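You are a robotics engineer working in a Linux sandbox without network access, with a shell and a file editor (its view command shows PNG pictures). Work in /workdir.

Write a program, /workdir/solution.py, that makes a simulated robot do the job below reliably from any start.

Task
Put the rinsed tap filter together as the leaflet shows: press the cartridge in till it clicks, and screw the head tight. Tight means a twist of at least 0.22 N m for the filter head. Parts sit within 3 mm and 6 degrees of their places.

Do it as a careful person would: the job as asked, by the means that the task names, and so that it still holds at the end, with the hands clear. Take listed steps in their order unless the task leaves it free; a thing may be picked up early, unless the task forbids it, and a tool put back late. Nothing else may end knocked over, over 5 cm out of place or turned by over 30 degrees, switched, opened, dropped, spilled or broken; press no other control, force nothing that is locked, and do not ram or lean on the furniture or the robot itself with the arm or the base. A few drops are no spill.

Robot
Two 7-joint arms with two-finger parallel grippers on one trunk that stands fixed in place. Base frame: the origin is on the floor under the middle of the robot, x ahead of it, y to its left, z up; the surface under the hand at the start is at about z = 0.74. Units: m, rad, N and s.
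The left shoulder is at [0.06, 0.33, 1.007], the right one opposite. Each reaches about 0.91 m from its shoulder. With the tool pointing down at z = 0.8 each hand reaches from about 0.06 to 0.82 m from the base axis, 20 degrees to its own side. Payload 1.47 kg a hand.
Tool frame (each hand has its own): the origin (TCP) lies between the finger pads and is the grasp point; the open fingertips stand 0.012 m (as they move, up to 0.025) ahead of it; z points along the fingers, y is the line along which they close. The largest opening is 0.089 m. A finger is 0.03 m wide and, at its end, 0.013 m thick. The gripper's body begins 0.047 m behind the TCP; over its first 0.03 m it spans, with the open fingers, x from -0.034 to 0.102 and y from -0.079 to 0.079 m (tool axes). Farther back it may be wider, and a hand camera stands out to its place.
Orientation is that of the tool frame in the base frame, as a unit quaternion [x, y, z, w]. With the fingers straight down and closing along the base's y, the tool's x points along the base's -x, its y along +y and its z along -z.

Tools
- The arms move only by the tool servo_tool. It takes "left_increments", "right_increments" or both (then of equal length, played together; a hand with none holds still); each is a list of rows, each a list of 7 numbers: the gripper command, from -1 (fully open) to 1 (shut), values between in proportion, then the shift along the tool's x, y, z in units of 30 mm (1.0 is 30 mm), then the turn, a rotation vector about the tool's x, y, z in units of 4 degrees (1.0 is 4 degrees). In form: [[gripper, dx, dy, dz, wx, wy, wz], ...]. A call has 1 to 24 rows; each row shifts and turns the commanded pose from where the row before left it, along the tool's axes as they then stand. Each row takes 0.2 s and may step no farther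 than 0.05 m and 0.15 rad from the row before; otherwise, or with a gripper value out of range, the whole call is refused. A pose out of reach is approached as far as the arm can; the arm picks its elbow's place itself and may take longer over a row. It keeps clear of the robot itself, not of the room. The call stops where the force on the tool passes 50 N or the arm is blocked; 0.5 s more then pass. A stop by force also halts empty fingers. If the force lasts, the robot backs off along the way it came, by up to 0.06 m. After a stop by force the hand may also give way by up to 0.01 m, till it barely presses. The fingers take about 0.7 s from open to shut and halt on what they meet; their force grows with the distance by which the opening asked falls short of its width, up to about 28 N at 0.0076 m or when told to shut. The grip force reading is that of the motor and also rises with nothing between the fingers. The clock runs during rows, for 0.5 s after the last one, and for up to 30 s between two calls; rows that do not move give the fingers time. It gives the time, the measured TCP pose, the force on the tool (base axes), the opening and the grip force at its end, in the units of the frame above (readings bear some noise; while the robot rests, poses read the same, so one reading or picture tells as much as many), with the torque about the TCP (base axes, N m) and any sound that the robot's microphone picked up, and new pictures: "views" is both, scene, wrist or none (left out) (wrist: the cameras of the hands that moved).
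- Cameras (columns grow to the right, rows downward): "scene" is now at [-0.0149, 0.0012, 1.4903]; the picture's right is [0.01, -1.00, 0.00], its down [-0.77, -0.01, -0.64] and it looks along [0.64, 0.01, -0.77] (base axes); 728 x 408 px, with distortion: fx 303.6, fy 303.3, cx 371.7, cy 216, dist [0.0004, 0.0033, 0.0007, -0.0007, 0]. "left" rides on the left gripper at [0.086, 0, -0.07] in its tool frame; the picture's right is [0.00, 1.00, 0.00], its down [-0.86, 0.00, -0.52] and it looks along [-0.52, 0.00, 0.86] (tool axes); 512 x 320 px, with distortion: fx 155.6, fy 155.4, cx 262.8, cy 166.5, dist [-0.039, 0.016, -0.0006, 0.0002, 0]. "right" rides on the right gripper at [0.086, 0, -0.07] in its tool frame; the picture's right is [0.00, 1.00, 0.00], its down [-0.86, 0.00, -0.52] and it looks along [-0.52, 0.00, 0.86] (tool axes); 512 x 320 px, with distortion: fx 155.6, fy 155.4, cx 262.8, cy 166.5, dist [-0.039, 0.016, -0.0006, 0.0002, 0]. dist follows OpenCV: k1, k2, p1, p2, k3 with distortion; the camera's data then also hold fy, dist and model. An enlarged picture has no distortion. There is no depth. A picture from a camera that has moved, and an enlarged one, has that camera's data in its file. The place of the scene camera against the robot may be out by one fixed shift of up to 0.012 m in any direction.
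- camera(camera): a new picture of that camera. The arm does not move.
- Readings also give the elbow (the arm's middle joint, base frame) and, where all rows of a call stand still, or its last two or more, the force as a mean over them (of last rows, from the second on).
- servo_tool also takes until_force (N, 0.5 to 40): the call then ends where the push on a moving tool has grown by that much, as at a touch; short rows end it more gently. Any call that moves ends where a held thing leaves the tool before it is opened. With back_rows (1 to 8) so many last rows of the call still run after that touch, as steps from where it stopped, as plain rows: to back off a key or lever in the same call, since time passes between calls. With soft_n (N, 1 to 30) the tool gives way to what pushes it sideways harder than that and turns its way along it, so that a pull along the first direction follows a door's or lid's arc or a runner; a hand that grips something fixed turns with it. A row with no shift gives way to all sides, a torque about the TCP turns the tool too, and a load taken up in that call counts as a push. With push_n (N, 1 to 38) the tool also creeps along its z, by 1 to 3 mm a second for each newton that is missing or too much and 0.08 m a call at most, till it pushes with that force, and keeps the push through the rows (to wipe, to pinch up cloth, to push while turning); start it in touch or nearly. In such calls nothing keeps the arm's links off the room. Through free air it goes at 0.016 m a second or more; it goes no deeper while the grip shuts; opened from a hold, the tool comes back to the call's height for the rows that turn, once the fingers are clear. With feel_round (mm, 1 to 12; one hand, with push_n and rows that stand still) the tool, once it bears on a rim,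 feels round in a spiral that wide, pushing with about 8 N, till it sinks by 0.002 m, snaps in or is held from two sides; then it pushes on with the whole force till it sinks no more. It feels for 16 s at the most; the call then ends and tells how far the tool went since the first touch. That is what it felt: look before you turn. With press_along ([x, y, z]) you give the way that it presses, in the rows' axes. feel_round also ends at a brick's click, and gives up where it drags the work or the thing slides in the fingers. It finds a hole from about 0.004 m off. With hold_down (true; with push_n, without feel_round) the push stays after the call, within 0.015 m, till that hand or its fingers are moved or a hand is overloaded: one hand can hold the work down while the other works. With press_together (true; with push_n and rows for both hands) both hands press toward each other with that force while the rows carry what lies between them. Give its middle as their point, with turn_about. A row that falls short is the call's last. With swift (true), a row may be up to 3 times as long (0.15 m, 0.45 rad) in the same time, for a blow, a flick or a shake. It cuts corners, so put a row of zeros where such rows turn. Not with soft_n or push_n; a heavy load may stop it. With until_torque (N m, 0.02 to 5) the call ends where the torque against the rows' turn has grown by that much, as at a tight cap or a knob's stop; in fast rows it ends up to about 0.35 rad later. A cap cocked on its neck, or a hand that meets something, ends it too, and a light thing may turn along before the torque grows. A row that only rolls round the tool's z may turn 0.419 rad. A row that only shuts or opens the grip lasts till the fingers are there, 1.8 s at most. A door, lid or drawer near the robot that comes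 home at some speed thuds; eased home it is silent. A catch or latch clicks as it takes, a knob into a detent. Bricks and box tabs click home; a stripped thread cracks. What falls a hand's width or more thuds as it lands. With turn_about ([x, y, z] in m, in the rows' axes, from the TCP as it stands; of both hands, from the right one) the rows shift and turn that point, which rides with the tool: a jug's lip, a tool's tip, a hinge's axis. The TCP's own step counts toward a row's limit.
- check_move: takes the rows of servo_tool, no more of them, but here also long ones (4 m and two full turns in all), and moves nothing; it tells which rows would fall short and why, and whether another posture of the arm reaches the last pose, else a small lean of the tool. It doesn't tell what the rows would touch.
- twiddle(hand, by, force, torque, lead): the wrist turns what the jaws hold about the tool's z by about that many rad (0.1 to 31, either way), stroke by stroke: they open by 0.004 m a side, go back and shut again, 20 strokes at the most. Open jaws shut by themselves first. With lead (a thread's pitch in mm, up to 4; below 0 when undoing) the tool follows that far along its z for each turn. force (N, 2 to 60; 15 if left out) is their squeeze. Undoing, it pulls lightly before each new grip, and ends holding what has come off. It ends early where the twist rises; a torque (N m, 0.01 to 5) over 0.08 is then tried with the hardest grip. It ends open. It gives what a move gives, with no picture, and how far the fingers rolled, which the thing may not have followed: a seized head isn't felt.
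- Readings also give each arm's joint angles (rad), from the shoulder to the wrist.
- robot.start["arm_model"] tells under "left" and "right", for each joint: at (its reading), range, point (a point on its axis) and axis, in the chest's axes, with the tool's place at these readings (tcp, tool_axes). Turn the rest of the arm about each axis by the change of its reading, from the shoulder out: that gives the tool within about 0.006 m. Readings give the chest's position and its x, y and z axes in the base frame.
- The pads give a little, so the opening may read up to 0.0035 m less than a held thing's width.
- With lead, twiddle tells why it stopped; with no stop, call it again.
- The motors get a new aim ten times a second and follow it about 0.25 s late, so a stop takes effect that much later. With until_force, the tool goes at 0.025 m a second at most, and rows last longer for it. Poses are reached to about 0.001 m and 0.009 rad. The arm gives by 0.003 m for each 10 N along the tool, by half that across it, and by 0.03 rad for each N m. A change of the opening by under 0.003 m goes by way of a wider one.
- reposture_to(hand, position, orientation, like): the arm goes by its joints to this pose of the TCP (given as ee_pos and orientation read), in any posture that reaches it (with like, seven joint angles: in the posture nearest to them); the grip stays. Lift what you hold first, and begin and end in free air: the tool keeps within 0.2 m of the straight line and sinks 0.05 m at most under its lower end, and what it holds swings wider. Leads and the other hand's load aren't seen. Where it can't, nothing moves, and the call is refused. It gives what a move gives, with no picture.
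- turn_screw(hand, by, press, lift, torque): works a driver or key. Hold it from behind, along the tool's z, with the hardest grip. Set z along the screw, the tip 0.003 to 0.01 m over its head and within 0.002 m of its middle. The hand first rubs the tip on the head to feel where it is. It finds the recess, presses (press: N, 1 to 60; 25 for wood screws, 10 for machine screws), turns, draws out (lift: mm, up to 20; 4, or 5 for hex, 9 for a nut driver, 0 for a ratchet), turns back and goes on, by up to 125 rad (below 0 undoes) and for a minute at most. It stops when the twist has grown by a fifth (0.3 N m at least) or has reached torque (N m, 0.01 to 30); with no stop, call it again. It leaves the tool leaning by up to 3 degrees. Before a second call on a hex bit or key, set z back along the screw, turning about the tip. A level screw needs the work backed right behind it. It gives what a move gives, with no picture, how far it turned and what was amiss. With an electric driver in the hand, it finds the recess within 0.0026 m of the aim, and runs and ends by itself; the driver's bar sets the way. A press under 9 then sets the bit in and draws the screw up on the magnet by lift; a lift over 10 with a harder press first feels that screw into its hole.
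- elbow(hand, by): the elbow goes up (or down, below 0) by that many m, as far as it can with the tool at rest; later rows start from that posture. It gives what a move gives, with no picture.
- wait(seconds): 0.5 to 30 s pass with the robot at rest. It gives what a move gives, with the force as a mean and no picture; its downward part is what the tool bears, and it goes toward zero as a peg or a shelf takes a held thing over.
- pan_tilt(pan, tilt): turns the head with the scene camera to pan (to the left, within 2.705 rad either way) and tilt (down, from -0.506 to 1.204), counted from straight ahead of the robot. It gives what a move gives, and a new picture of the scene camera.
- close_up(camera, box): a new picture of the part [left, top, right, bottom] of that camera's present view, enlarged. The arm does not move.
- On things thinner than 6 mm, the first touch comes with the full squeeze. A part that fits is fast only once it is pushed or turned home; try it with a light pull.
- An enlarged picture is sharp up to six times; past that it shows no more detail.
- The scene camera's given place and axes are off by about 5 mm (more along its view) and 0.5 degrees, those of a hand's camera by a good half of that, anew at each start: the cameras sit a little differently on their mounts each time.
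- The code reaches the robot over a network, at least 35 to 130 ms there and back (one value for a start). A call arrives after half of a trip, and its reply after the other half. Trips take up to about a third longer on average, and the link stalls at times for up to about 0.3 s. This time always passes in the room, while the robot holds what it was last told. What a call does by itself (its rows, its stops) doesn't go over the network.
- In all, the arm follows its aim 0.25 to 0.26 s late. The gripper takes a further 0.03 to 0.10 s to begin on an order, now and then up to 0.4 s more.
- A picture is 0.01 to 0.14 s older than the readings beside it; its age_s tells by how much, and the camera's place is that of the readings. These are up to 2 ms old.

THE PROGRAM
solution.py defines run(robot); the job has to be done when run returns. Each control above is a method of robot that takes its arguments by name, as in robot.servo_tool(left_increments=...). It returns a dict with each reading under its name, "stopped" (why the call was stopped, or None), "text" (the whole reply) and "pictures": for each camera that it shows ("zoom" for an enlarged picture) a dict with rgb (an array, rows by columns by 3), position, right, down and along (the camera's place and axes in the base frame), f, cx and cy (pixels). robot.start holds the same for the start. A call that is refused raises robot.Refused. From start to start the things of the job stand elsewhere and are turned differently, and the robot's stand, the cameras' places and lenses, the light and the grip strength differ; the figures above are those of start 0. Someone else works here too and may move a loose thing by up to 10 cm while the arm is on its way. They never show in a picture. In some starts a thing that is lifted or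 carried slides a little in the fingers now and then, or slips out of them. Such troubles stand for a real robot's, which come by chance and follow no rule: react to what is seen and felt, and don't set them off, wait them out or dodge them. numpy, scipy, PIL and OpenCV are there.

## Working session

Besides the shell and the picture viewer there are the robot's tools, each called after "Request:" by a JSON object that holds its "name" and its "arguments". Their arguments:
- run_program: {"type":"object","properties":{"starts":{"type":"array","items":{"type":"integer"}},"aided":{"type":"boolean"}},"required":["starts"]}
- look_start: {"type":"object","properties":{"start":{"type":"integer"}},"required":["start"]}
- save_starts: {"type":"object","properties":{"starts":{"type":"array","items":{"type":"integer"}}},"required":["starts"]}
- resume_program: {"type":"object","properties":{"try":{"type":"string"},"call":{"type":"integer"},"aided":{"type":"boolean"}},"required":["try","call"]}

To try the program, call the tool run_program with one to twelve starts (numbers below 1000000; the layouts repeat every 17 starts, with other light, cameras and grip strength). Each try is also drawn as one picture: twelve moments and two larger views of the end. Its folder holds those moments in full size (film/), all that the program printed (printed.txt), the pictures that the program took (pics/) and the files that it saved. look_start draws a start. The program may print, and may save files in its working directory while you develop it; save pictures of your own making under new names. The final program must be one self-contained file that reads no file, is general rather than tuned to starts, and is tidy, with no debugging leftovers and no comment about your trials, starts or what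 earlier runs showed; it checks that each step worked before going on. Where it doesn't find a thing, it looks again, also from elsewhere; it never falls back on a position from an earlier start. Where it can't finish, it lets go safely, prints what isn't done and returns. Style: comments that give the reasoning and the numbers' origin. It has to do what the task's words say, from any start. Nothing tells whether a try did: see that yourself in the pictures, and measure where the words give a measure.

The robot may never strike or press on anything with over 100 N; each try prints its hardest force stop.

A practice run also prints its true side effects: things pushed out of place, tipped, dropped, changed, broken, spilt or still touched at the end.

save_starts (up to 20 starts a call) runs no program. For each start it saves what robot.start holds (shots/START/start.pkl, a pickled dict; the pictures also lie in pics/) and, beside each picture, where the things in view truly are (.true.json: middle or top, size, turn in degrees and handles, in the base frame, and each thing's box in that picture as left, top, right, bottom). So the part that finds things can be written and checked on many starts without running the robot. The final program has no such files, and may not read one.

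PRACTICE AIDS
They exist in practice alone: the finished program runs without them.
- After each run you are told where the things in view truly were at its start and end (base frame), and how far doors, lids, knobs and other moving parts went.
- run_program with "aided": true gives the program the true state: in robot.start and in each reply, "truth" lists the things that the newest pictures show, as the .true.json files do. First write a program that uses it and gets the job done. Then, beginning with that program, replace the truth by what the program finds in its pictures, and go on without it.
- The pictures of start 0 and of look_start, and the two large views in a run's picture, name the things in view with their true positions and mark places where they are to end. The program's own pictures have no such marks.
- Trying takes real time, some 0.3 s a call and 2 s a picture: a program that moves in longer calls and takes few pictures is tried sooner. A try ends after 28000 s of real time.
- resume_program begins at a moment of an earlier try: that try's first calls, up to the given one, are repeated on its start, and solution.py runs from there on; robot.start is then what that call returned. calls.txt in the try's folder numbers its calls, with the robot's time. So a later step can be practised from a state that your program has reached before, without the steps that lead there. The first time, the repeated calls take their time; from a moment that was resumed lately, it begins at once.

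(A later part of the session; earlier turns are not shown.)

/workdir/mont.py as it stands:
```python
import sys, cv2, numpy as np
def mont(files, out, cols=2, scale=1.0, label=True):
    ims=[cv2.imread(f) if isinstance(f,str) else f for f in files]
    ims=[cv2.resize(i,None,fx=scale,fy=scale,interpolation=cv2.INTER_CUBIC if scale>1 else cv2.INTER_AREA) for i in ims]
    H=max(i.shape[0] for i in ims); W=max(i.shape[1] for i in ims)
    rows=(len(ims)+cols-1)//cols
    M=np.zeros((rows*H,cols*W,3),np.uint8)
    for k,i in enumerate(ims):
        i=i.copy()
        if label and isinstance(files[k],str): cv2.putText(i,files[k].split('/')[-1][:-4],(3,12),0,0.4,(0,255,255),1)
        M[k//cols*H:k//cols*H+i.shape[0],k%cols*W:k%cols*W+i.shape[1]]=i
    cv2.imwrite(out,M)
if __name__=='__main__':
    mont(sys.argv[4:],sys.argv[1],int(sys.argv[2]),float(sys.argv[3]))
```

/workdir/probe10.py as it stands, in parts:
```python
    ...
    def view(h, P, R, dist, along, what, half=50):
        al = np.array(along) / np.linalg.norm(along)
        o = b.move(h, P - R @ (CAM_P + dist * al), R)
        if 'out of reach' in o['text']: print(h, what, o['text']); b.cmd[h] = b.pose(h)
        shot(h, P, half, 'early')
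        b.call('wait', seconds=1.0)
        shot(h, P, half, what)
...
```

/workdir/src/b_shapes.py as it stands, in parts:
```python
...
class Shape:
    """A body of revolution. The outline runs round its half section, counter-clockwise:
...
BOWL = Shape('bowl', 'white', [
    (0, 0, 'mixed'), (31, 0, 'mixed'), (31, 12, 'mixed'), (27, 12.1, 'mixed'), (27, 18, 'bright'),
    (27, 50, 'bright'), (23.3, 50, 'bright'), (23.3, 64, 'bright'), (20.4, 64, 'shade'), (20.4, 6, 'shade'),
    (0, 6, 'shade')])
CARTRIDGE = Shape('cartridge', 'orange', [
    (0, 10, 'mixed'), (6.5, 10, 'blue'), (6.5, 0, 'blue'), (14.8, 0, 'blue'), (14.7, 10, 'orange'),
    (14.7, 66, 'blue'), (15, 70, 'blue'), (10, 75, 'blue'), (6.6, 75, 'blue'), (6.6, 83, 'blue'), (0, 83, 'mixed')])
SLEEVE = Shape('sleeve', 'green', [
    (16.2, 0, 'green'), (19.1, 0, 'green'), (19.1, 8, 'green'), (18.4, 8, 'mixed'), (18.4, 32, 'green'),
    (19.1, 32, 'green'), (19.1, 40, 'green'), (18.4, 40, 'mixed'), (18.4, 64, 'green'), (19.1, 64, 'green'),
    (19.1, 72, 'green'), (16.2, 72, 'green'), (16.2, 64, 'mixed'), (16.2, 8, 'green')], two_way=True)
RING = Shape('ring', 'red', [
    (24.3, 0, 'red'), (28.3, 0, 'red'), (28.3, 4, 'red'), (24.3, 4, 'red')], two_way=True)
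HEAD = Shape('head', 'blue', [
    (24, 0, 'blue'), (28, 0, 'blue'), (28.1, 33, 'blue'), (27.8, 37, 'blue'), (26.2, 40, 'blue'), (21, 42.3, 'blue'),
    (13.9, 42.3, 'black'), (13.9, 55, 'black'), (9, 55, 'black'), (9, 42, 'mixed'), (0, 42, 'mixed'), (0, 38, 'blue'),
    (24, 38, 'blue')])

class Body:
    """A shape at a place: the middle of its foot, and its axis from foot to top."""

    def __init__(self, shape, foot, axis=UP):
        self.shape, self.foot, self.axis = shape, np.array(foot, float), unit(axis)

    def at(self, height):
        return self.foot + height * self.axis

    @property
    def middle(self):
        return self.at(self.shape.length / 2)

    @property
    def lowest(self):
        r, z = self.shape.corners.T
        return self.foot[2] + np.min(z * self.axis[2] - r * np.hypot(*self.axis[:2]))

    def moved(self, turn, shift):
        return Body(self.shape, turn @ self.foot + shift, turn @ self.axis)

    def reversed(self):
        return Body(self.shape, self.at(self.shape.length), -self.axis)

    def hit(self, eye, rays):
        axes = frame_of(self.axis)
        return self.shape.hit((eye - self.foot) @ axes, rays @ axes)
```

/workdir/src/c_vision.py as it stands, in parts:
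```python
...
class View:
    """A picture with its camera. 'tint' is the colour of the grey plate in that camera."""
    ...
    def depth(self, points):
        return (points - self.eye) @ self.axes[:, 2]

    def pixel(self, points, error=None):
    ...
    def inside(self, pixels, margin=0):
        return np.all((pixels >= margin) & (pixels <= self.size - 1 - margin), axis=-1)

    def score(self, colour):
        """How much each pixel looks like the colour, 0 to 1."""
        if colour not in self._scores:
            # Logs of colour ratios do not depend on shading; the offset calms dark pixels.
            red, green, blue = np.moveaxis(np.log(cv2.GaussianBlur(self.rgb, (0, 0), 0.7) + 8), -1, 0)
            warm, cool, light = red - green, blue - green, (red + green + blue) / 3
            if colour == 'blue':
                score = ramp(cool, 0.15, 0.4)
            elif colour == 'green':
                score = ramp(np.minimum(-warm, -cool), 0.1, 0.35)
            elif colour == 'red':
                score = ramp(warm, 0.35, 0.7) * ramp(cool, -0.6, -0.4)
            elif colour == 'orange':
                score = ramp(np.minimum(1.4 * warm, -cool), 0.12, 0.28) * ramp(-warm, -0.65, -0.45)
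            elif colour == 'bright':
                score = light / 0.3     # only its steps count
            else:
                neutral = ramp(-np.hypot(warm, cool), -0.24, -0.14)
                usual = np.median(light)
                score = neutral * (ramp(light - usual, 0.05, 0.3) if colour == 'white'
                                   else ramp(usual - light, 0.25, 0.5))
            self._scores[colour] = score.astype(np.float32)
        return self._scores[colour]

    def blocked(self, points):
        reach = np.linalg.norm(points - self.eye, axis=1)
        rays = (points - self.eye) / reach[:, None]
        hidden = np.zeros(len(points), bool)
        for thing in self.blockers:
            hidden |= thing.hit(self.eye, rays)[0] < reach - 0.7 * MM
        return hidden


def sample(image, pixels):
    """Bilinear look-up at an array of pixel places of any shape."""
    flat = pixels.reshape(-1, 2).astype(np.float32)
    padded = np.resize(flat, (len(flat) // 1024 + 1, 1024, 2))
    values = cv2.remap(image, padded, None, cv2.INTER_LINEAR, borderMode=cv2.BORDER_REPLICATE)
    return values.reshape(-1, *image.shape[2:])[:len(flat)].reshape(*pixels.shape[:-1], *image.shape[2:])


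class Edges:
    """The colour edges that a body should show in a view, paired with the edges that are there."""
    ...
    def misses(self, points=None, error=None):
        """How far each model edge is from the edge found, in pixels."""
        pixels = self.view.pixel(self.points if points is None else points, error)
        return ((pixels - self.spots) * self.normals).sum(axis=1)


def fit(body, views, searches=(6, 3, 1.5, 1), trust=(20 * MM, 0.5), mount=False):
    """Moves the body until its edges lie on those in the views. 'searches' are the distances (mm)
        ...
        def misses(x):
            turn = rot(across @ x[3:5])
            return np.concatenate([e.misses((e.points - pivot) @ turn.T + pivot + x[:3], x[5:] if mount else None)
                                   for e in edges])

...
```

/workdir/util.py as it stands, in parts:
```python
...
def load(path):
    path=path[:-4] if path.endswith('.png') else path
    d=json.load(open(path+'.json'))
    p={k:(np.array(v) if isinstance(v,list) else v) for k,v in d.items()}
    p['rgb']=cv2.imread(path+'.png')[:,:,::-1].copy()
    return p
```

View /workdir/pics/a.png

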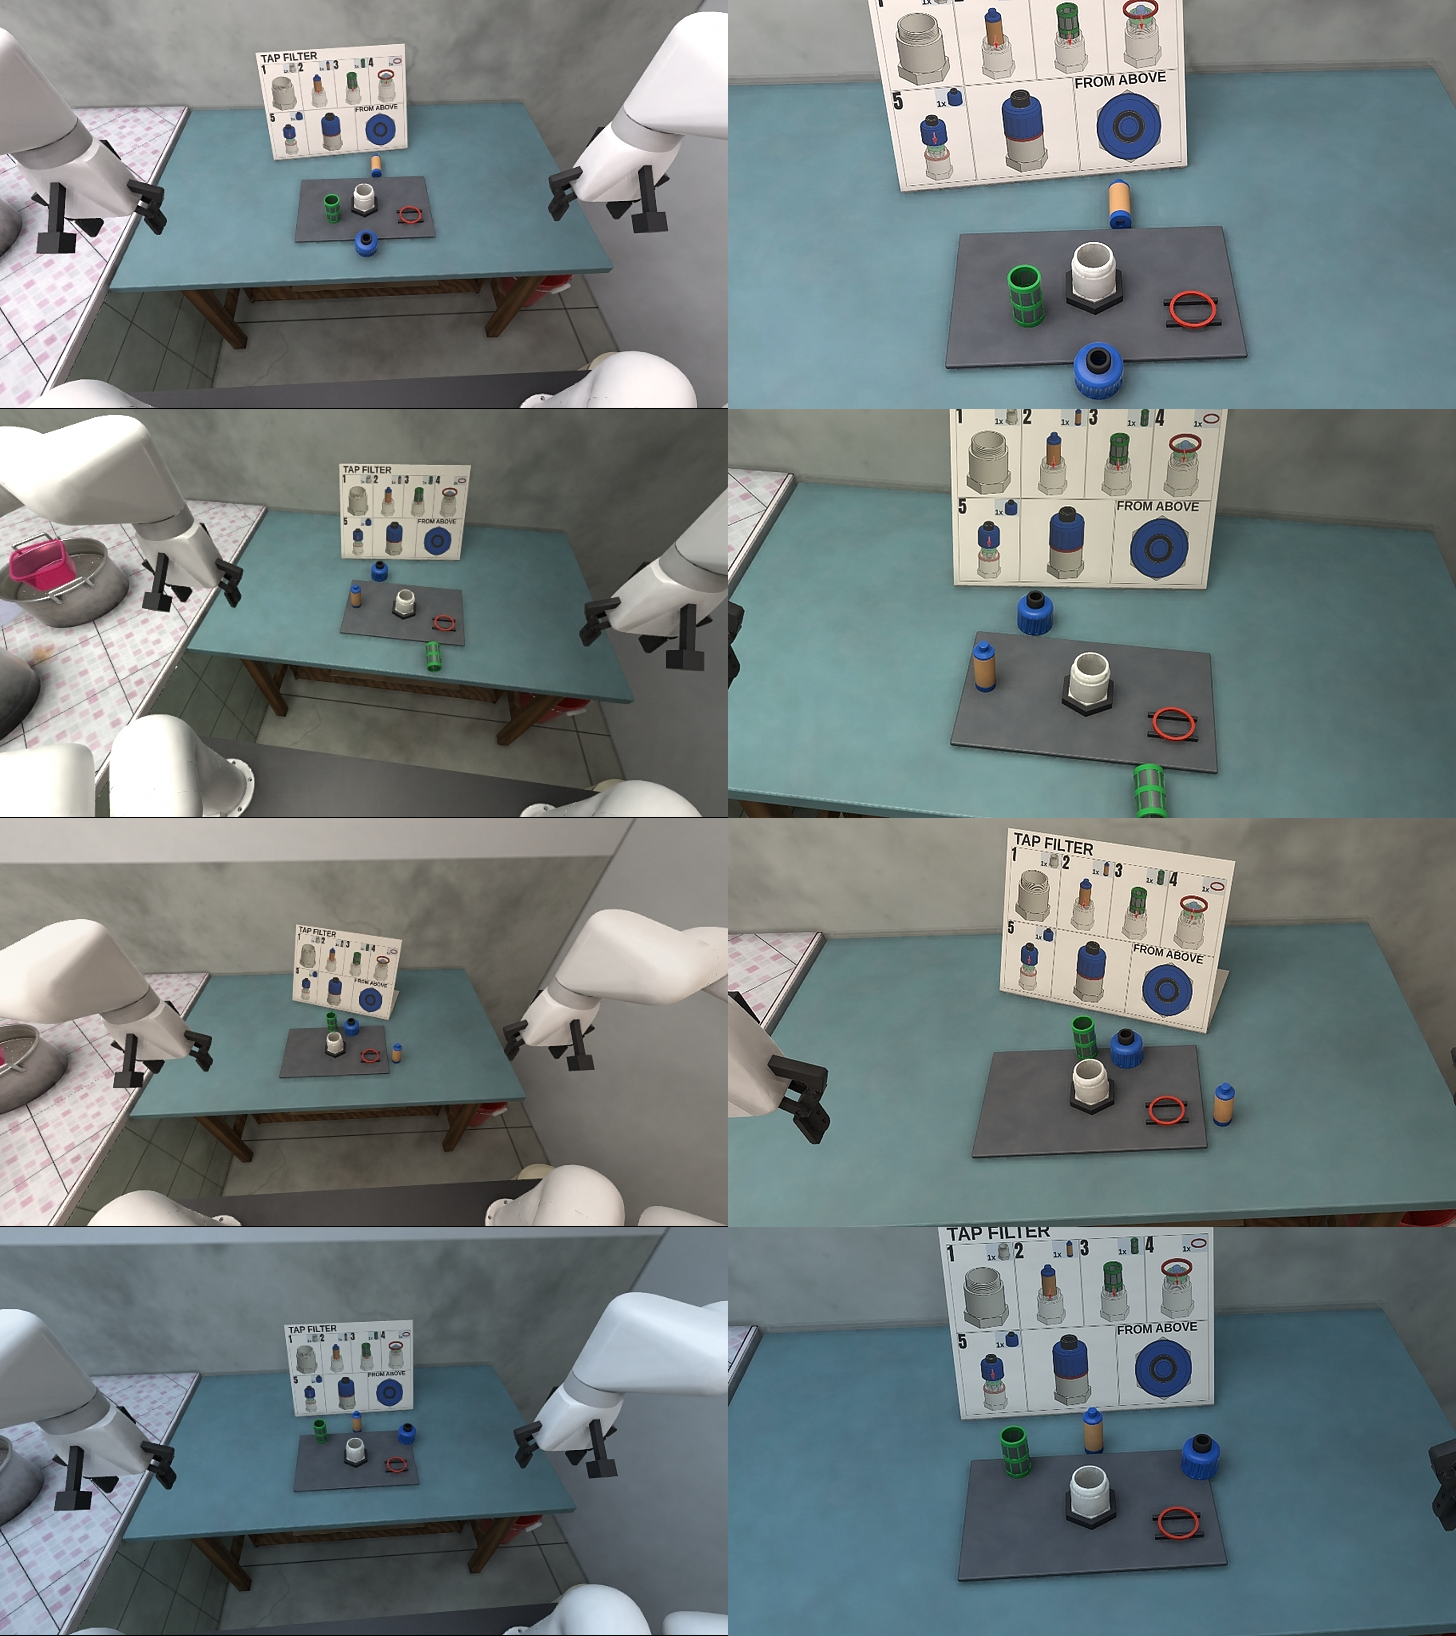

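```bash
cd /workdir && cat > src/a_geometry.py <<'E'
import itertools
import math

import cv2
import numpy as np
from scipy.spatial.transform import Rotation

MM = 0.001
UP = np.array([0.0, 0.0, 1.0])


class Setback(Exception):
    """A step went wrong in a way that a new look and a new attempt may mend."""


class GiveUp(Exception):
    """The job cannot be finished."""


# ---------------------------------------------------------------- geometry
# Poses are 4 x 4 matrices; most helpers also take stacks of their arguments.

def unit(v):
    v = np.asarray(v, float)
    return v / np.linalg.norm(v, axis=-1, keepdims=True)


def rot(vector):
    return Rotation.from_rotvec(vector).as_matrix()


def rotvec(matrix):
    return Rotation.from_matrix(matrix).as_rotvec()


def angle(a, b):
    """Angle between two unit vectors, in degrees."""
    return math.degrees(math.acos(float(np.clip(np.dot(a, b), -1, 1))))


def swing(a, b):
    """The shortest rotation that takes the unit vector a to b."""
    across = np.cross(a, b)
    size = np.linalg.norm(across)
    return rot(across / size * math.atan2(size, np.dot(a, b))) if size > 1e-9 else np.eye(3)


def frame_of(axis, toward=None):
    """Axes (as columns) whose z is the given axis and whose x leans to 'toward'."""
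    if toward is None or np.linalg.norm(np.cross(axis, toward)) < 1e-6:
        toward = np.eye(3)[np.argmin(np.abs(axis))]
    y = unit(np.cross(axis, toward))
    return np.column_stack([np.cross(y, axis), y, axis])


def pose_of(axes=np.eye(3), origin=(0, 0, 0)):
    pose = np.zeros(np.broadcast_shapes(np.shape(axes)[:-2], np.shape(origin)[:-1]) + (4, 4))
    pose[..., :3, :3], pose[..., :3, 3], pose[..., 3, 3] = axes, origin, 1
    return pose


def about(point, turn):
    """The motion that turns about a point."""
    return pose_of(turn, point - turn @ point)


def shifted(pose, shift):
    return pose_of(pose[..., :3, :3], pose[..., :3, 3] + shift)


def carried(pose, points):
    return points @ np.swapaxes(pose[..., :3, :3], -1, -2) + pose[..., None, :3, 3]


def grid(*ranges):
    """All combinations of the given values, one to a row."""
    return np.stack(np.meshgrid(*ranges, indexing='ij'), axis=-1).reshape(-1, len(ranges)).astype(float)


def ramp(x, low, high):
    return np.clip((x - low) / (high - low), 0, 1)


def outside(over):
    """Signed distance to a solid, from how far a point is beyond each pair of its faces."""
    return np.linalg.norm(np.maximum(over, 0), axis=-1) + np.minimum(over.max(axis=-1), 0)


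class Box:
    """A box between two corners, given in the frame of a pose."""

    def __init__(self, low, high, pose=pose_of()):
        self.low, self.high, self.pose = np.minimum(low, high), np.maximum(low, high), pose

    def local(self, points):
        return (points - self.pose[:3, 3]) @ self.pose[:3, :3]

    def gap(self, points):
        local = self.local(points)
        return outside(np.maximum(self.low - local, local - self.high))

    def distance(self, eye, rays):
        """How far each ray runs before it meets the box."""
        ends = (np.array([self.low, self.high]) - self.local(eye))[:, None] / (rays @ self.pose[:3, :3] + 1e-12)
        enter, leave = ends.min(axis=0).max(axis=1), ends.max(axis=0).min(axis=1)
        return np.where((enter < leave) & (enter > 0), enter, np.inf)

    def skin(self, spacing):
        """Points on its faces."""
        points = grid(*[np.linspace(a, b, math.ceil((b - a) / spacing) + 1) for a, b in zip(self.low, self.high)])
        return carried(self.pose, points[np.any((points == self.low) | (points == self.high), axis=1)])


E
python3 - <<'E'
s=open('/workdir/src/b_shapes.py').read()
b=s.index("class Body")
s=s[:b]+'''class Body:
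    """A shape at a place: the middle of its foot, and its axis from foot to top."""

    def __init__(self, shape, foot, axis=UP):
        self.shape, self.foot, self.axis = shape, np.array(foot, float), unit(axis)

    def at(self, height):
        return self.foot + height * self.axis

    @property
    def middle(self):
        return self.at(self.shape.length / 2)

    @property
    def frame(self):
        return pose_of(frame_of(self.axis, UP), self.foot)

    def moved(self, motion):
        return Body(self.shape, motion[:3, :3] @ self.foot + motion[:3, 3], motion[:3, :3] @ self.axis)

    def shifted(self, shift):
        return Body(self.shape, self.foot + shift, self.axis)

    def reversed(self):
        return Body(self.shape, self.at(self.shape.length), -self.axis)

    def onto(self, other):
        """The least motion that brings this body to the other's place."""
        return shifted(about(self.middle, swing(self.axis, other.axis)), other.middle - self.middle)

    def skin(self):
        """Points on its corner circles and halfway between them."""
        r, z = np.vstack([self.shape.corners, (self.shape.corners + self.shape.next) / 2]).T
        turn = np.linspace(0, 2 * np.pi, 12, endpoint=False)[:, None]
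        points = np.stack([r * np.cos(turn), r * np.sin(turn), z + 0 * turn], axis=-1)
        return carried(self.frame, points.reshape(-1, 3))

    def gap(self, points):
        """Signed distance to the cylinder round it."""
        offset = points - self.middle
        along = offset @ self.axis
        out = np.sqrt(np.maximum((offset ** 2).sum(axis=-1) - along ** 2, 0))
        return outside(np.stack([out - self.shape.radius, np.abs(along) - self.shape.length / 2], axis=-1))

    def hit(self, eye, rays):
        axes = frame_of(self.axis)
        return self.shape.hit((eye - self.foot) @ axes, rays @ axes)

    def distance(self, eye, rays):
        return self.hit(eye, rays)[0]


'''
open('/workdir/src/b_shapes.py','w').write(s)
s=open('/workdir/src/c_vision.py').read()
s=s.replace("hidden |= thing.hit(self.eye, rays)[0] < reach - 0.7 * MM","hidden |= thing.distance(self.eye, rays) < reach - 0.7 * MM")
s=s.replace("""        turn = rot(across @ x[3:5])
        body = body.moved(turn, pivot + x[:3] - turn @ pivot)
""","""        body = body.moved(about(pivot, rot(across @ x[3:5]))).shifted(x[:3])
""")
a=s.index("    def score(self"); b=s.index("    def blocked")
s=s[:a]+'''    def colour_at(self, points):
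        """The usual colour at those of the points that are in the picture."""
        pixels = self.pixel(points)
        return np.median(sample(self.rgb, pixels[self.inside(pixels)]), axis=0)

    def score(self, colour):
        """How much each pixel looks like the colour, 0 to 1."""
        if colour not in self._scores:
            # Logs of colour ratios do not depend on shading; the offset calms dark pixels. Each
            # ramp runs from just outside the surroundings' values to just inside the part's.
            red, green, blue = np.moveaxis(np.log(cv2.GaussianBlur(self.rgb, (0, 0), 0.7) + 8), -1, 0)
            warm, cool, light = red - green, blue - green, (red + green + blue) / 3
            light = light - np.median(light)
            self._scores[colour] = {
                'blue': lambda: ramp(cool, 0.15, 0.4),
                'green': lambda: ramp(np.minimum(-warm, -cool), 0.1, 0.35),
                'red': lambda: ramp(warm, 0.35, 0.7) * ramp(cool, -0.6, -0.4),
                'orange': lambda: ramp(np.minimum(1.4 * warm, -cool), 0.12, 0.28) * ramp(-warm, -0.65, -0.45),
                'white': lambda: ramp(-np.hypot(warm, cool), -0.3, -0.2) * ramp(light, 0.05, 0.3),
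                'grey': lambda: ramp(warm, -0.17, -0.06) * ramp(-light, -0.25, -0.1),
                'bright': lambda: light / 0.3,      # only its steps count
            }[colour]().astype(np.float32)
        return self._scores[colour]

'''+s[b:]
open('/workdir/src/c_vision.py','w').write(s)
E
cat > src/d_search.py <<'E'
def likeness(view, body, shifts):
    """For each shift of the body: how much of it shows its colours, less how much of its
    surroundings does. 1 is a perfect match."""
    span = math.hypot(body.shape.radius, body.shape.length / 2) + 6 * MM
    steps = np.arange(-span, span, 2 * MM)
    points = body.middle + grid(steps, steps) @ frame_of(unit(body.middle - view.eye))[:, :2].T
    rays = unit(points - view.eye)
    distance, colours = body.hit(view.eye, rays)
    solid = np.isfinite(distance)
    points[solid] = view.eye + distance[solid, None] * rays[solid]
    near = cv2.dilate(solid.reshape(len(steps), -1).astype(np.uint8), np.ones((7, 7))).ravel() > 0
    points, colours = points[near], np.where(colours == 'bright', 'white', colours)[near]
    pixels = view.pixel(points)
    seen = view.inside(pixels) & ~view.blocked(points)
    slides = view.pixel(body.middle + shifts) - view.pixel(body.middle)

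    def mean(colour, where):
        chosen = pixels[seen & where]
        chosen = chosen[np.linspace(0, len(chosen) - 1, min(len(chosen), 150)).astype(int)]
        return sample(view.score(colour), chosen + slides[:, None]).sum(axis=1) / max(len(chosen), 20)

    own = [c for c in ('white', 'orange', 'green', 'red', 'blue') if np.any(colours == c)]
    others = ~np.isin(colours, ('mixed', 'shade'))
    return sum(mean(c, colours == c) - mean(c, others & (colours != c)) for c in own) / max(len(own), 1) + 0 * shifts[:, 0]


def resting_axes(shape):
    """The ways in which a shape can rest on a flat surface."""
    axes = [UP] if shape.two_way or shape is BOWL else [UP, -UP]
    if shape not in (BOWL, RING):
        axes += [rot(UP * math.radians(a))[:, 0] for a in range(0, 180 if shape.two_way else 360, 15)]
    return axes


def search(shape, view, bench):
    """Looks for a shape anywhere in the view. Returns the best body and how sure that is (0 to 1)."""
    # Seeds: the places on the table, as seen from above, that show most of the shape's colour.
    xs, ys = np.arange(*REACH_X, 2.5 * MM), np.arange(*REACH_Y, 2.5 * MM)
    places = grid(xs, ys, [bench.table + shape.length / 2])
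    pixels = view.pixel(places)
    amount = sample(view.score(shape.colour), pixels) * view.inside(pixels) * (view.depth(places) > 0)
    amount = cv2.GaussianBlur(amount.reshape(len(xs), -1).astype(np.float32), (0, 0), shape.radius / (3 * MM)).ravel()
    amount *= ~bench.behind_leaflet(places, 2 * shape.radius)       # its drawings have the same colours
    near, shifts = np.arange(-6, 7, 3) * MM, np.arange(-30, 31, 3) * MM
    guesses = [(body, grid(near, near, near)) for body in bench.on_bowl(shape)]
    for _ in range(5):
        seed = places[np.argmax(amount)]
        if amount.max() < 0.04:
            break
        amount *= np.linalg.norm(places - seed, axis=1) > 0.05
        for axis in resting_axes(shape):
            body = Body(shape, seed - axis * shape.length / 2, axis)
            guesses.append((bench.rested(body, view.eye), grid(shifts, shifts, [0])))

    rated = []
    for body, moves in guesses:
        match = likeness(view, body, moves) * ~bench.behind_leaflet(body.middle + moves, 0)
        rated.append((match.max(), body.shifted(moves[np.argmax(match)])))
    best = (None, 0.0)
    for match, guess in sorted(rated, key=lambda r: -r[0])[:4]:
        if match > 0.25:
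            body, quality, _ = fit(guess, [view], (5, 3, 2), trust=(8 * MM, 0.25))
            sure = (quality + likeness(view, body, np.zeros((1, 3)))[0]) / 2
            best = max(best, (body, sure), key=lambda b: b[1])
    return best


def find_sheet(view, colour, sides, xs, ys, yaws):
    """The pose (a shift and a yaw) at which the sides of a sheet best part its colour from what
    lies round it, and that contrast. A side is (from, to, outward) in the sheet's frame."""
    line = np.vstack([np.linspace(a, b, 20) for a, b, _ in sides])
    out = np.repeat([side[2] for side in sides], 20, axis=0)
    steps = np.array([xs[1] - xs[0], ys[1] - ys[0], yaws[1] - yaws[0]])
    places = grid(xs, ys, yaws)
    for band in (20, 10, 5, 3, 3):
        poses = pose_of(rot(places[:, 2:] * UP), places * (1, 1, 0))
        pattern = np.vstack([line + share * band * MM * out for share in (-1, -0.4, 0.4, 1)])
        signs = np.repeat([1, -1], len(pattern) // 2) * 2 / len(pattern)
        contrast = np.concatenate([sample(view.score(colour), view.pixel(carried(some, pattern))) @ signs
                                   for some in np.array_split(poses, len(poses) // 1000 + 1)])
        best = np.argmax(contrast)
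        steps = steps / 2.5
        places = places[best] + grid(*[np.arange(-3, 4)] * 3) * steps
    return poses[best], contrast[best]


# ---------------------------------------------------------------- the bench

TABLE = 0.74                                    # given; corrected once the bowl is measured
REACH_X, REACH_Y = (0.28, 0.95), (-0.55, 0.55)  # the part of the table that is searched
# The fixtures, as measured in pictures: the plate with the bowl's socket in its middle, two rails
# that hold the ring 8 mm up, and the leaflet, an A3 sheet that leans back on a stand.
PLATE = np.array([0.11, 0.18, 0.010])           # half sides, thickness
SOCKET = Shape('socket', None, [(0, 0, 'mixed'), (42, 0, 'mixed'), (42, 12, 'mixed'), (0, 12, 'mixed')])
RAILS = np.array([0.022, 0.036, 0.008])         # half sides of the pair, height
LEAFLET_HALF, LEAFLET_HIGH, LEAFLET_LEAN = 0.21, 0.297, math.radians(27)
# Height of each part's foot over the bowl's when it is home: the bowl's floor, its shoulder,
# the ring's top.
SEAT = {CARTRIDGE: 6 * MM, SLEEVE: 6 * MM, RING: 50 * MM, HEAD: 54 * MM}


class Bench:
    """What is known of the table and the things on it."""

    def __init__(self, view):
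        """Finds the plate and the leaflet in a view from the robot's head."""
        self.table, self.bowl, self.rails = TABLE, None, None
        self.parts = {}         # where each part was last seen
        x, y, top = PLATE + TABLE * UP
        sides = [((s * x, -y, top), (s * x, y, top), (s, 0, 0)) for s in (-1, 1)]
        sides += [((-x, s * y, top), (x, s * y, top), (0, s, 0)) for s in (-1, 1)]
        self.plate, plate_sure = find_sheet(view, 'grey', sides, np.arange(0.36, 0.85, 0.02),
                                            np.arange(-0.36, 0.37, 0.02), np.radians(np.arange(-90, 90, 10)))
        # Only the leaflet's lower third is seen against the table.
        slope = rot([0, LEAFLET_LEAN, 0])[:, 2]
        feet = [np.array([0, s * LEAFLET_HALF, TABLE]) for s in (-1, 1)]
        sides = [(feet[0], feet[1], -slope)] * 2 + [(f, f + 0.1 * slope, (0, np.sign(f[1]), 0)) for f in feet]
        self.leaflet, leaflet_sure = find_sheet(view, 'white', sides, np.arange(0.5, 1.1, 0.02),
                                                np.arange(-0.44, 0.45, 0.02), np.radians(np.arange(-50, 51, 6)))
        self.sure = min(plate_sure, leaflet_sure)

    def correct(self, shift):
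        """Moves all that is known by the same shift."""
        self.table += shift[2]
        self.plate, self.leaflet = shifted(self.plate, shift * (1, 1, 0)), shifted(self.leaflet, shift * (1, 1, 0))
        self.bowl = self.bowl.shifted(shift)

    def plate_points(self):
        return carried(self.plate, grid(np.linspace(-0.9, 0.9, 15), np.linspace(-0.9, 0.9, 25), [1]) * PLATE) + self.table * UP

    def slab(self, pad=0.0):
        return Box((-PLATE[0] - pad, -PLATE[1] - pad, 0), (PLATE[0] + pad, PLATE[1] + pad, self.table + PLATE[2]), self.plate)

    def floor(self, points):
        """Height of the surface under the points."""
        height = np.full(points.shape[:-1], self.table)
        for box in filter(None, (self.slab(), self.rails)):
            height[np.all(np.abs(box.local(points)[..., :2]) < box.high[:2], axis=-1)] = box.high[2]
        return height

    def rested(self, body, eye):
        """The body slid along the line of sight, on which one picture is vague, till it lies on something."""
        sight = unit(body.middle - eye)
        for _ in range(2):
            skin = body.skin()
            body = body.shifted(sight / sight[2] * np.max(self.floor(skin) - skin[:, 2]))
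        return body

    def behind_leaflet(self, points, margin):
        local = (points - self.leaflet[:3, 3]) @ self.leaflet[:3, :3]
        return (local[..., 0] > margin) & (np.abs(local[..., 1]) < LEAFLET_HALF + 0.6 * local[..., 0])

    def on_bowl(self, shape):
        """Places at which a part may sit on the bowl: home, or caught higher up."""
        if shape is BOWL:
            return []
        return [Body(shape, self.bowl.at(SEAT[shape] + up * MM)) for up in (0, 10, 20, 30)]


E
cat > dev.py <<'E'
import pickle, glob, time
exec(''.join(open(f).read() for f in sorted(glob.glob('/workdir/src/[a-z]_*.py'))))
np.set_printoptions(precision=2,suppress=True,linewidth=160)
NAMES={'filter cartridge':'CARTRIDGE','mesh sleeve':'SLEEVE','filter head':'HEAD','sealing ring':'RING','filter bowl':'BOWL'}
def true_body(t):
    sh=globals()[NAMES[t['name']]]
    ax=UP
    if t['tilt']>60:
        y=np.radians(t['yaw']+90); ax=np.array([np.cos(y),np.sin(y),0])
    return Body(sh,np.array(t['centre'])-ax*sh.length/2,ax)
def draw(view,body,search=1.5,zoom=2,im=None):
    e=Edges(view,body,search*MM)
    if im is None: im=cv2.resize(np.clip(view.rgb,0,255).astype(np.uint8)[:,:,::-1],None,fx=zoom,fy=zoom,interpolation=cv2.INTER_CUBIC).copy()
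    P=view.pixel(e.points); m=e.misses()
    for p,s,f,mm in zip(P,e.spots,e.found,m):
        c=(0,0,255) if not f else ((0,255,0) if abs(mm)<max(1,0.5*MM/e.scale) else (0,255,255))
        cv2.circle(im,tuple(np.round((p+.5)*zoom-.5).astype(int)),1,c,-1)
    return im
def tint_of(pic,bowl):
    v=View(pic); g=np.mgrid[-0.1:0.1:0.01,-0.17:0.17:0.01].reshape(2,-1).T
    px=v.pixel(np.c_[g+bowl[:2],np.full(len(g),0.75)]); px=px[v.inside(px)]
    c=sample(v.rgb,px); c=np.median(c/c[:,1:2],axis=0); return c
def load_run(s,run='012'):
    D=pickle.load(open(f'/workdir/runs/{run}_start{s}/data.pkl','rb'))
    b=np.array(D['T']['filter bowl']['centre'])
    D['tint']={d['cam']:tint_of(d['pic'],b) for d in D['data'] if d['what']=='all'}
    return D
E
cat > t4.py <<'E'
from dev import *
for s in (0,1,2,3,4,6,8,14):
    D=load_run(s); T=D['T']; t0=time.time()
    pic=D['data'][0]['pic']
    c=View(pic).colour_at(grid(np.linspace(0.4,0.8,20),np.linspace(-0.45,0.45,40),[TABLE]))
    tint=c/c[1]*np.exp([0.22,0,0])
    v=View(pic,tint); B=Bench(v)
    c=View(pic).colour_at(B.plate_points()); tint2=c/c[1]
    v=View(D['data'][1]['pic'],tint2)
    bowl,sure=search(BOWL,v,B); bowl=B.rested(Body(BOWL,bowl.middle-0.032*UP),v.eye); B.bowl=bowl
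    tb=true_body(T['filter bowl']); sh=tb.foot-bowl.foot; B.correct(sh); v.eye=v.eye+sh
    L=T['tap filter leaflet']; yaw=np.radians(L['yaw']+90); foot=np.array(L['centre'])-0.0965*np.array([np.cos(yaw),np.sin(yaw),0])
    print(s,'sure',round(B.sure,2),round(sure,2),'tint',tint,tint2,'shift',sh*1000,'plate',(B.plate[:2,3]-tb.foot[:2])*1000,np.degrees(rotvec(B.plate[:3,:3])[2]).round(1),'leaf',(B.leaflet[:2,3]-foot[:2])*1000,np.degrees(rotvec(B.leaflet[:3,:3])[2]-yaw).round(1),round(time.time()-t0,1))
    v.blockers=[B.bowl]
    for n in list(NAMES)[:4]:
        t=true_body(T[n]); t0=time.time(); b,sure=search(t.shape,v,B)
        if b is None: print('   ',n,'none'); continue
        r=B.rested(b,v.eye)
        print('   ',n,round(sure,2),(b.middle-t.middle)*1000,(r.middle-t.middle)*1000,round(angle(b.axis,t.axis)),round(time.time()-t0,1))
E
python3 t4.py
```

```text
Traceback (most recent call last):
  File "/workdir/t4.py", line 12, in <module>
    L=T['tap filter leaflet']; yaw=np.radians(L['yaw']+90); foot=np.array(L['centre'])-0.0965*np.array([np.cos(yaw),np.sin(yaw),0])
      ~^^^^^^^^^^^^^^^^^^^^^^
KeyError: 'tap filter leaflet'
```

```bash
cd /workdir && python3 - <<'E'
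import json,glob
for s in range(17):
    f=glob.glob(f'shots/{s}/**/*scene.true.json',recursive=True)[0]
    d=json.load(open(f))
    d=d if isinstance(d,list) else d.get('things',d)
    print(s,[ (t['name'][-7:],t['centre'],t.get('yaw')) for t in d if 'leaflet' in t['name'] or 'plate' in t['name']])
E
grep -l leaflet runs/012_start*/* | head; ls runs/012_start0
```

```text
0 [('l plate', [0.555, -0.06, 0.751], -90.0)]
1 [('l plate', [0.655, -0.06, 0.751], -90.0)]
2 [('l plate', [0.605, -0.01, 0.751], -90.0)]
3 [('l plate', [0.555, 0.04, 0.751], -90.0)]
4 [('l plate', [0.505, -0.06, 0.751], -90.0)]
5 [('l plate', [0.555, -0.01, 0.751], -90.0)]
6 [('l plate', [0.605, -0.01, 0.751], -90.0)]
7 [('l plate', [0.555, -0.06, 0.751], -90.0)]
8 [('l plate', [0.605, 0.09, 0.751], -90.0)]
9 [('l plate', [0.555, -0.06, 0.751], -90.0)]
10 [('l plate', [0.555, 0.09, 0.751], -90.0)]
11 [('l plate', [0.605, -0.06, 0.751], -90.0)]
12 [('l plate', [0.605, 0.04, 0.751], -90.0)]
13 [('l plate', [0.555, -0.01, 0.751], -90.0)]
14 [('l plate', [0.605, -0.01, 0.751], -90.0)]
15 [('l plate', [0.555, -0.11, 0.751], -90.0)]
16 [('l plate', [0.655, -0.06, 0.751], -90.0)]
calls.txt
data.pkl
film
film.png
pics
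printed.txt
solution.pygrep: runs/012_start0/film: Is a directory
grep: runs/012_start0/pics: Is a directory
grep: runs/012_start1/film: Is a directory
grep: runs/012_start1/pics: Is a directory
grep: runs/012_start14/film: Is a directory
grep: runs/012_start14/pics: Is a directory
grep: runs/012_start2/film: Is a directory
grep: runs/012_start2/pics: Is a directory
grep: runs/012_start3/film: Is a directory
grep: runs/012_start3/pics: Is a directory
grep: runs/012_start4/film: Is a directory
grep: runs/012_start4/pics: Is a directory
grep: runs/012_start6/film: Is a directory
grep: runs/012_start6/pics: Is a directory
grep: runs/012_start8/film: Is a directory
grep: runs/012_start8/pics: Is a directory
```

```bash
cd /workdir && cat > t4.py <<'E'
from dev import *
from mont import mont
ims=[]
for s in (0,1,2,3,4,6,8,14):
    D=load_run(s); T=D['T']; t0=time.time()
    pic=D['data'][0]['pic']
    c=View(pic).colour_at(grid(np.linspace(0.4,0.8,20),np.linspace(-0.45,0.45,40),[TABLE]))
    tint=c/c[1]*np.exp([0.22,0,0])
    v=View(pic,tint); B=Bench(v)
    c=View(pic).colour_at(B.plate_points()); tint2=c/c[1]
    v=View(D['data'][1]['pic'],tint2)
    bowl,sure=search(BOWL,v,B); bowl=B.rested(Body(BOWL,bowl.middle-0.032*UP),v.eye); B.bowl=bowl
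    tb=true_body(T['filter bowl']); sh=tb.foot-bowl.foot; B.correct(sh); v.eye=v.eye+sh
    print(s,'sure',round(B.sure,2),round(sure,2),'tint',tint,tint2,'shift',sh*1000,'plate',(B.plate[:2,3]-tb.foot[:2])*1000,np.degrees(rotvec(B.plate[:3,:3])[2]).round(1),'leaf',B.leaflet[:2,3]*1000,np.degrees(rotvec(B.leaflet[:3,:3])[2]).round(1),round(time.time()-t0,1))
    v.blockers=[B.bowl]
    im=np.clip(v.rgb,0,255).astype(np.uint8)[:,:,::-1].copy()
    sl=rot([0,LEAFLET_LEAN,0])[:,2]
    for P in (carried(B.leaflet,np.array([[0,-.21,.74],[0,.21,.74],np.array([0,.21,.74])+0.297*sl,np.array([0,-.21,.74])+0.297*sl])),carried(B.plate,np.array([[-.11,-.18,.75],[-.11,.18,.75],[.11,.18,.75],[.11,-.18,.75]]))):
        cv2.polylines(im,[np.round(v.pixel(P)).astype(np.int32)],True,(0,0,255),1)
    for n in list(NAMES)[:4]:
        t=true_body(T[n]); t0=time.time(); b,sure=search(t.shape,v,B)
        if b is None: print('   ',n,'none'); continue
        r=B.rested(b,v.eye)
        print('   ',n,round(sure,2),(b.middle-t.middle)*1000,(r.middle-t.middle)*1000,round(angle(b.axis,t.axis)),round(time.time()-t0,1))
    ims.append(im)
mont(ims,'pics/a.png',2)
E
python3 t4.py
```

```text
0 sure 0.47 0.4 tint [0.97 1.   1.11] [0.97 1.   1.12] shift [-225.89 -145.98   10.  ] plate [-218.97 -145.47] 0.0 leaf [ 543.43 -241.5 ] -2.2 2.8
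    filter cartridge 0.76 [-213.89 -142.16    2.97] [-221.92 -144.72   13.76] 7 1.1
    mesh sleeve 0.77 [-214.64 -145.81    8.93] [-216.09 -145.66   10.39] 1 1.1
    filter head 0.91 [-214.39 -147.23    7.65] [-216.28 -146.64    9.67] 0 1.8
    sealing ring 0.69 [-208.87 -149.79    0.69] [-212.71 -148.48    5.93] 8 0.2
1 sure 0.48 0.35 tint [1.02 1.   1.08] [0.97 1.   1.07] shift [-215.19 -126.35   10.  ] plate [-208.27 -128.79] 0.0 leaf [ 626.73 -246.16] -8.2 2.6
    filter cartridge 0.89 [-207.97 -130.94   10.71] [-208.08 -130.9    10.85] 1 1.0
    mesh sleeve 0.83 [-210.59 -126.18   13.12] [-208.18 -125.51   10.28] 180 1.1
    filter head 0.82 [-212.08 -127.87   14.29] [-208.22 -127.65    9.22] 13 1.8
    sealing ring 0.67 [-198.82 -133.51    3.59] [-199.91 -133.18    4.83] 6 0.1
2 sure 0.41 0.38 tint [0.99 1.   1.06] [0.99 1.   1.07] shift [-231.13 -254.91   10.  ] plate [-224.13 -252.14] 0.3 leaf [ 616.11 -189.27] 5.6 2.7
    filter cartridge 0.74 [-216.8  -252.06    6.78] [-221.68 -251.78   11.33] 3 0.7
    mesh sleeve 0.73 [-218.91 -250.8     5.23] [-223.24 -251.38   10.37] 1 1.1
    filter head 0.21 [ 161.3  -324.26    5.63] [ 161.04 -324.24    5.85] 98 1.9
    sealing ring 0.74 [-215.81 -256.7     3.72] [-217.53 -256.32    5.85] 8 0.2
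3 sure 0.4 0.36 tint [1.03 1.   1.03] [1.04 1.   1.02] shift [-237.74 -294.75   10.  ] plate [-229.54 -296.03] -0.4 leaf [ 539.83 -143.52] -3.3 3.0
    filter cartridge 0.87 [-225.87 -297.76   10.14] [-226.23 -297.76   10.5 ] 1 0.7
    mesh sleeve 0.55 [-189.97 -284.05   -7.35] [-192.76 -284.97   -3.62] 95 0.5
    filter head 0.29 [  98.9  -253.61    9.97] [  98.42 -253.6    10.42] 94 2.1
    sealing ring 0.84 [-224.79 -298.19    4.73] [-224.23 -298.29    3.98] 4 0.2
4 sure 0.23 0.2 tint [0.93 1.   1.07] [0.91 1.   1.08] shift [-382.77  114.17   10.  ] plate [-380.66  115.45] 0.3 leaf [592.53  13.41] 17.8 3.0
    filter cartridge none
    mesh sleeve none
    filter head 0.73 [ 75.65 199.57   6.66] [ 70.83 200.2   10.72] 15 2.8
    sealing ring none
6 sure 0.47 0.38 tint [1. 1. 1.] [0.98 1.   0.99] shift [-228.6  -208.48   10.  ] plate [-231.16 -210.99] -0.4 leaf [ 621.32 -196.99] 6.3 4.5
    filter cartridge 0.86 [-226.27 -208.99    8.95] [-228.22 -209.38   11.12] 3 1.0
    mesh sleeve none
    filter head 0.9 [-235.43 -212.2    15.63] [-229.59 -211.68   10.2 ] 1 4.0
    sealing ring 0.72 [-223.84 -214.89    2.46] [-224.79 -214.65    3.64] 3 0.2
8 sure 0.39 0.41 tint [1.01 1.   1.  ] [1.02 1.   1.  ] shift [-269.37 -164.08   10.  ] plate [-275.78 -159.65] 0.0 leaf [551.14 -72.08] -18.7 5.1
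    filter cartridge 0.85 [-271.18 -159.99    7.57] [-273.53 -159.53   10.55] 0 1.0
    mesh sleeve 0.6 [-262.33 -157.22   -4.4 ] [-277.88 -159.69   11.14] 4 1.4
    filter head 0.9 [-271.56 -159.04    5.84] [-275.41 -159.27    9.8 ] 1 3.1
    sealing ring 0.62 [-265.17 -159.2     1.86] [-266.72 -159.14    3.86] 4 0.2
14 sure 0.4 0.4 tint [0.88 1.   1.13] [0.88 1.   1.14] shift [-234.03 -190.23   10.  ] plate [-228.31 -180.23] 0.0 leaf [ 603.54 -198.81] 1.4 5.7
    filter cartridge 0.82 [-232.63 -180.99   19.71] [-233.46 -180.98   20.5 ] 0 1.2
    mesh sleeve 0.69 [-222.27 -178.82    8.28] [-224.21 -179.13   10.21] 1 2.3
    filter head 0.92 [-226.06 -183.26   10.17] [-225.9  -183.29   10.01] 1 3.6
    sealing ring 0.68 [-217.94 -184.9     1.61] [-220.65 -184.36    5.02] 6 0.2
```

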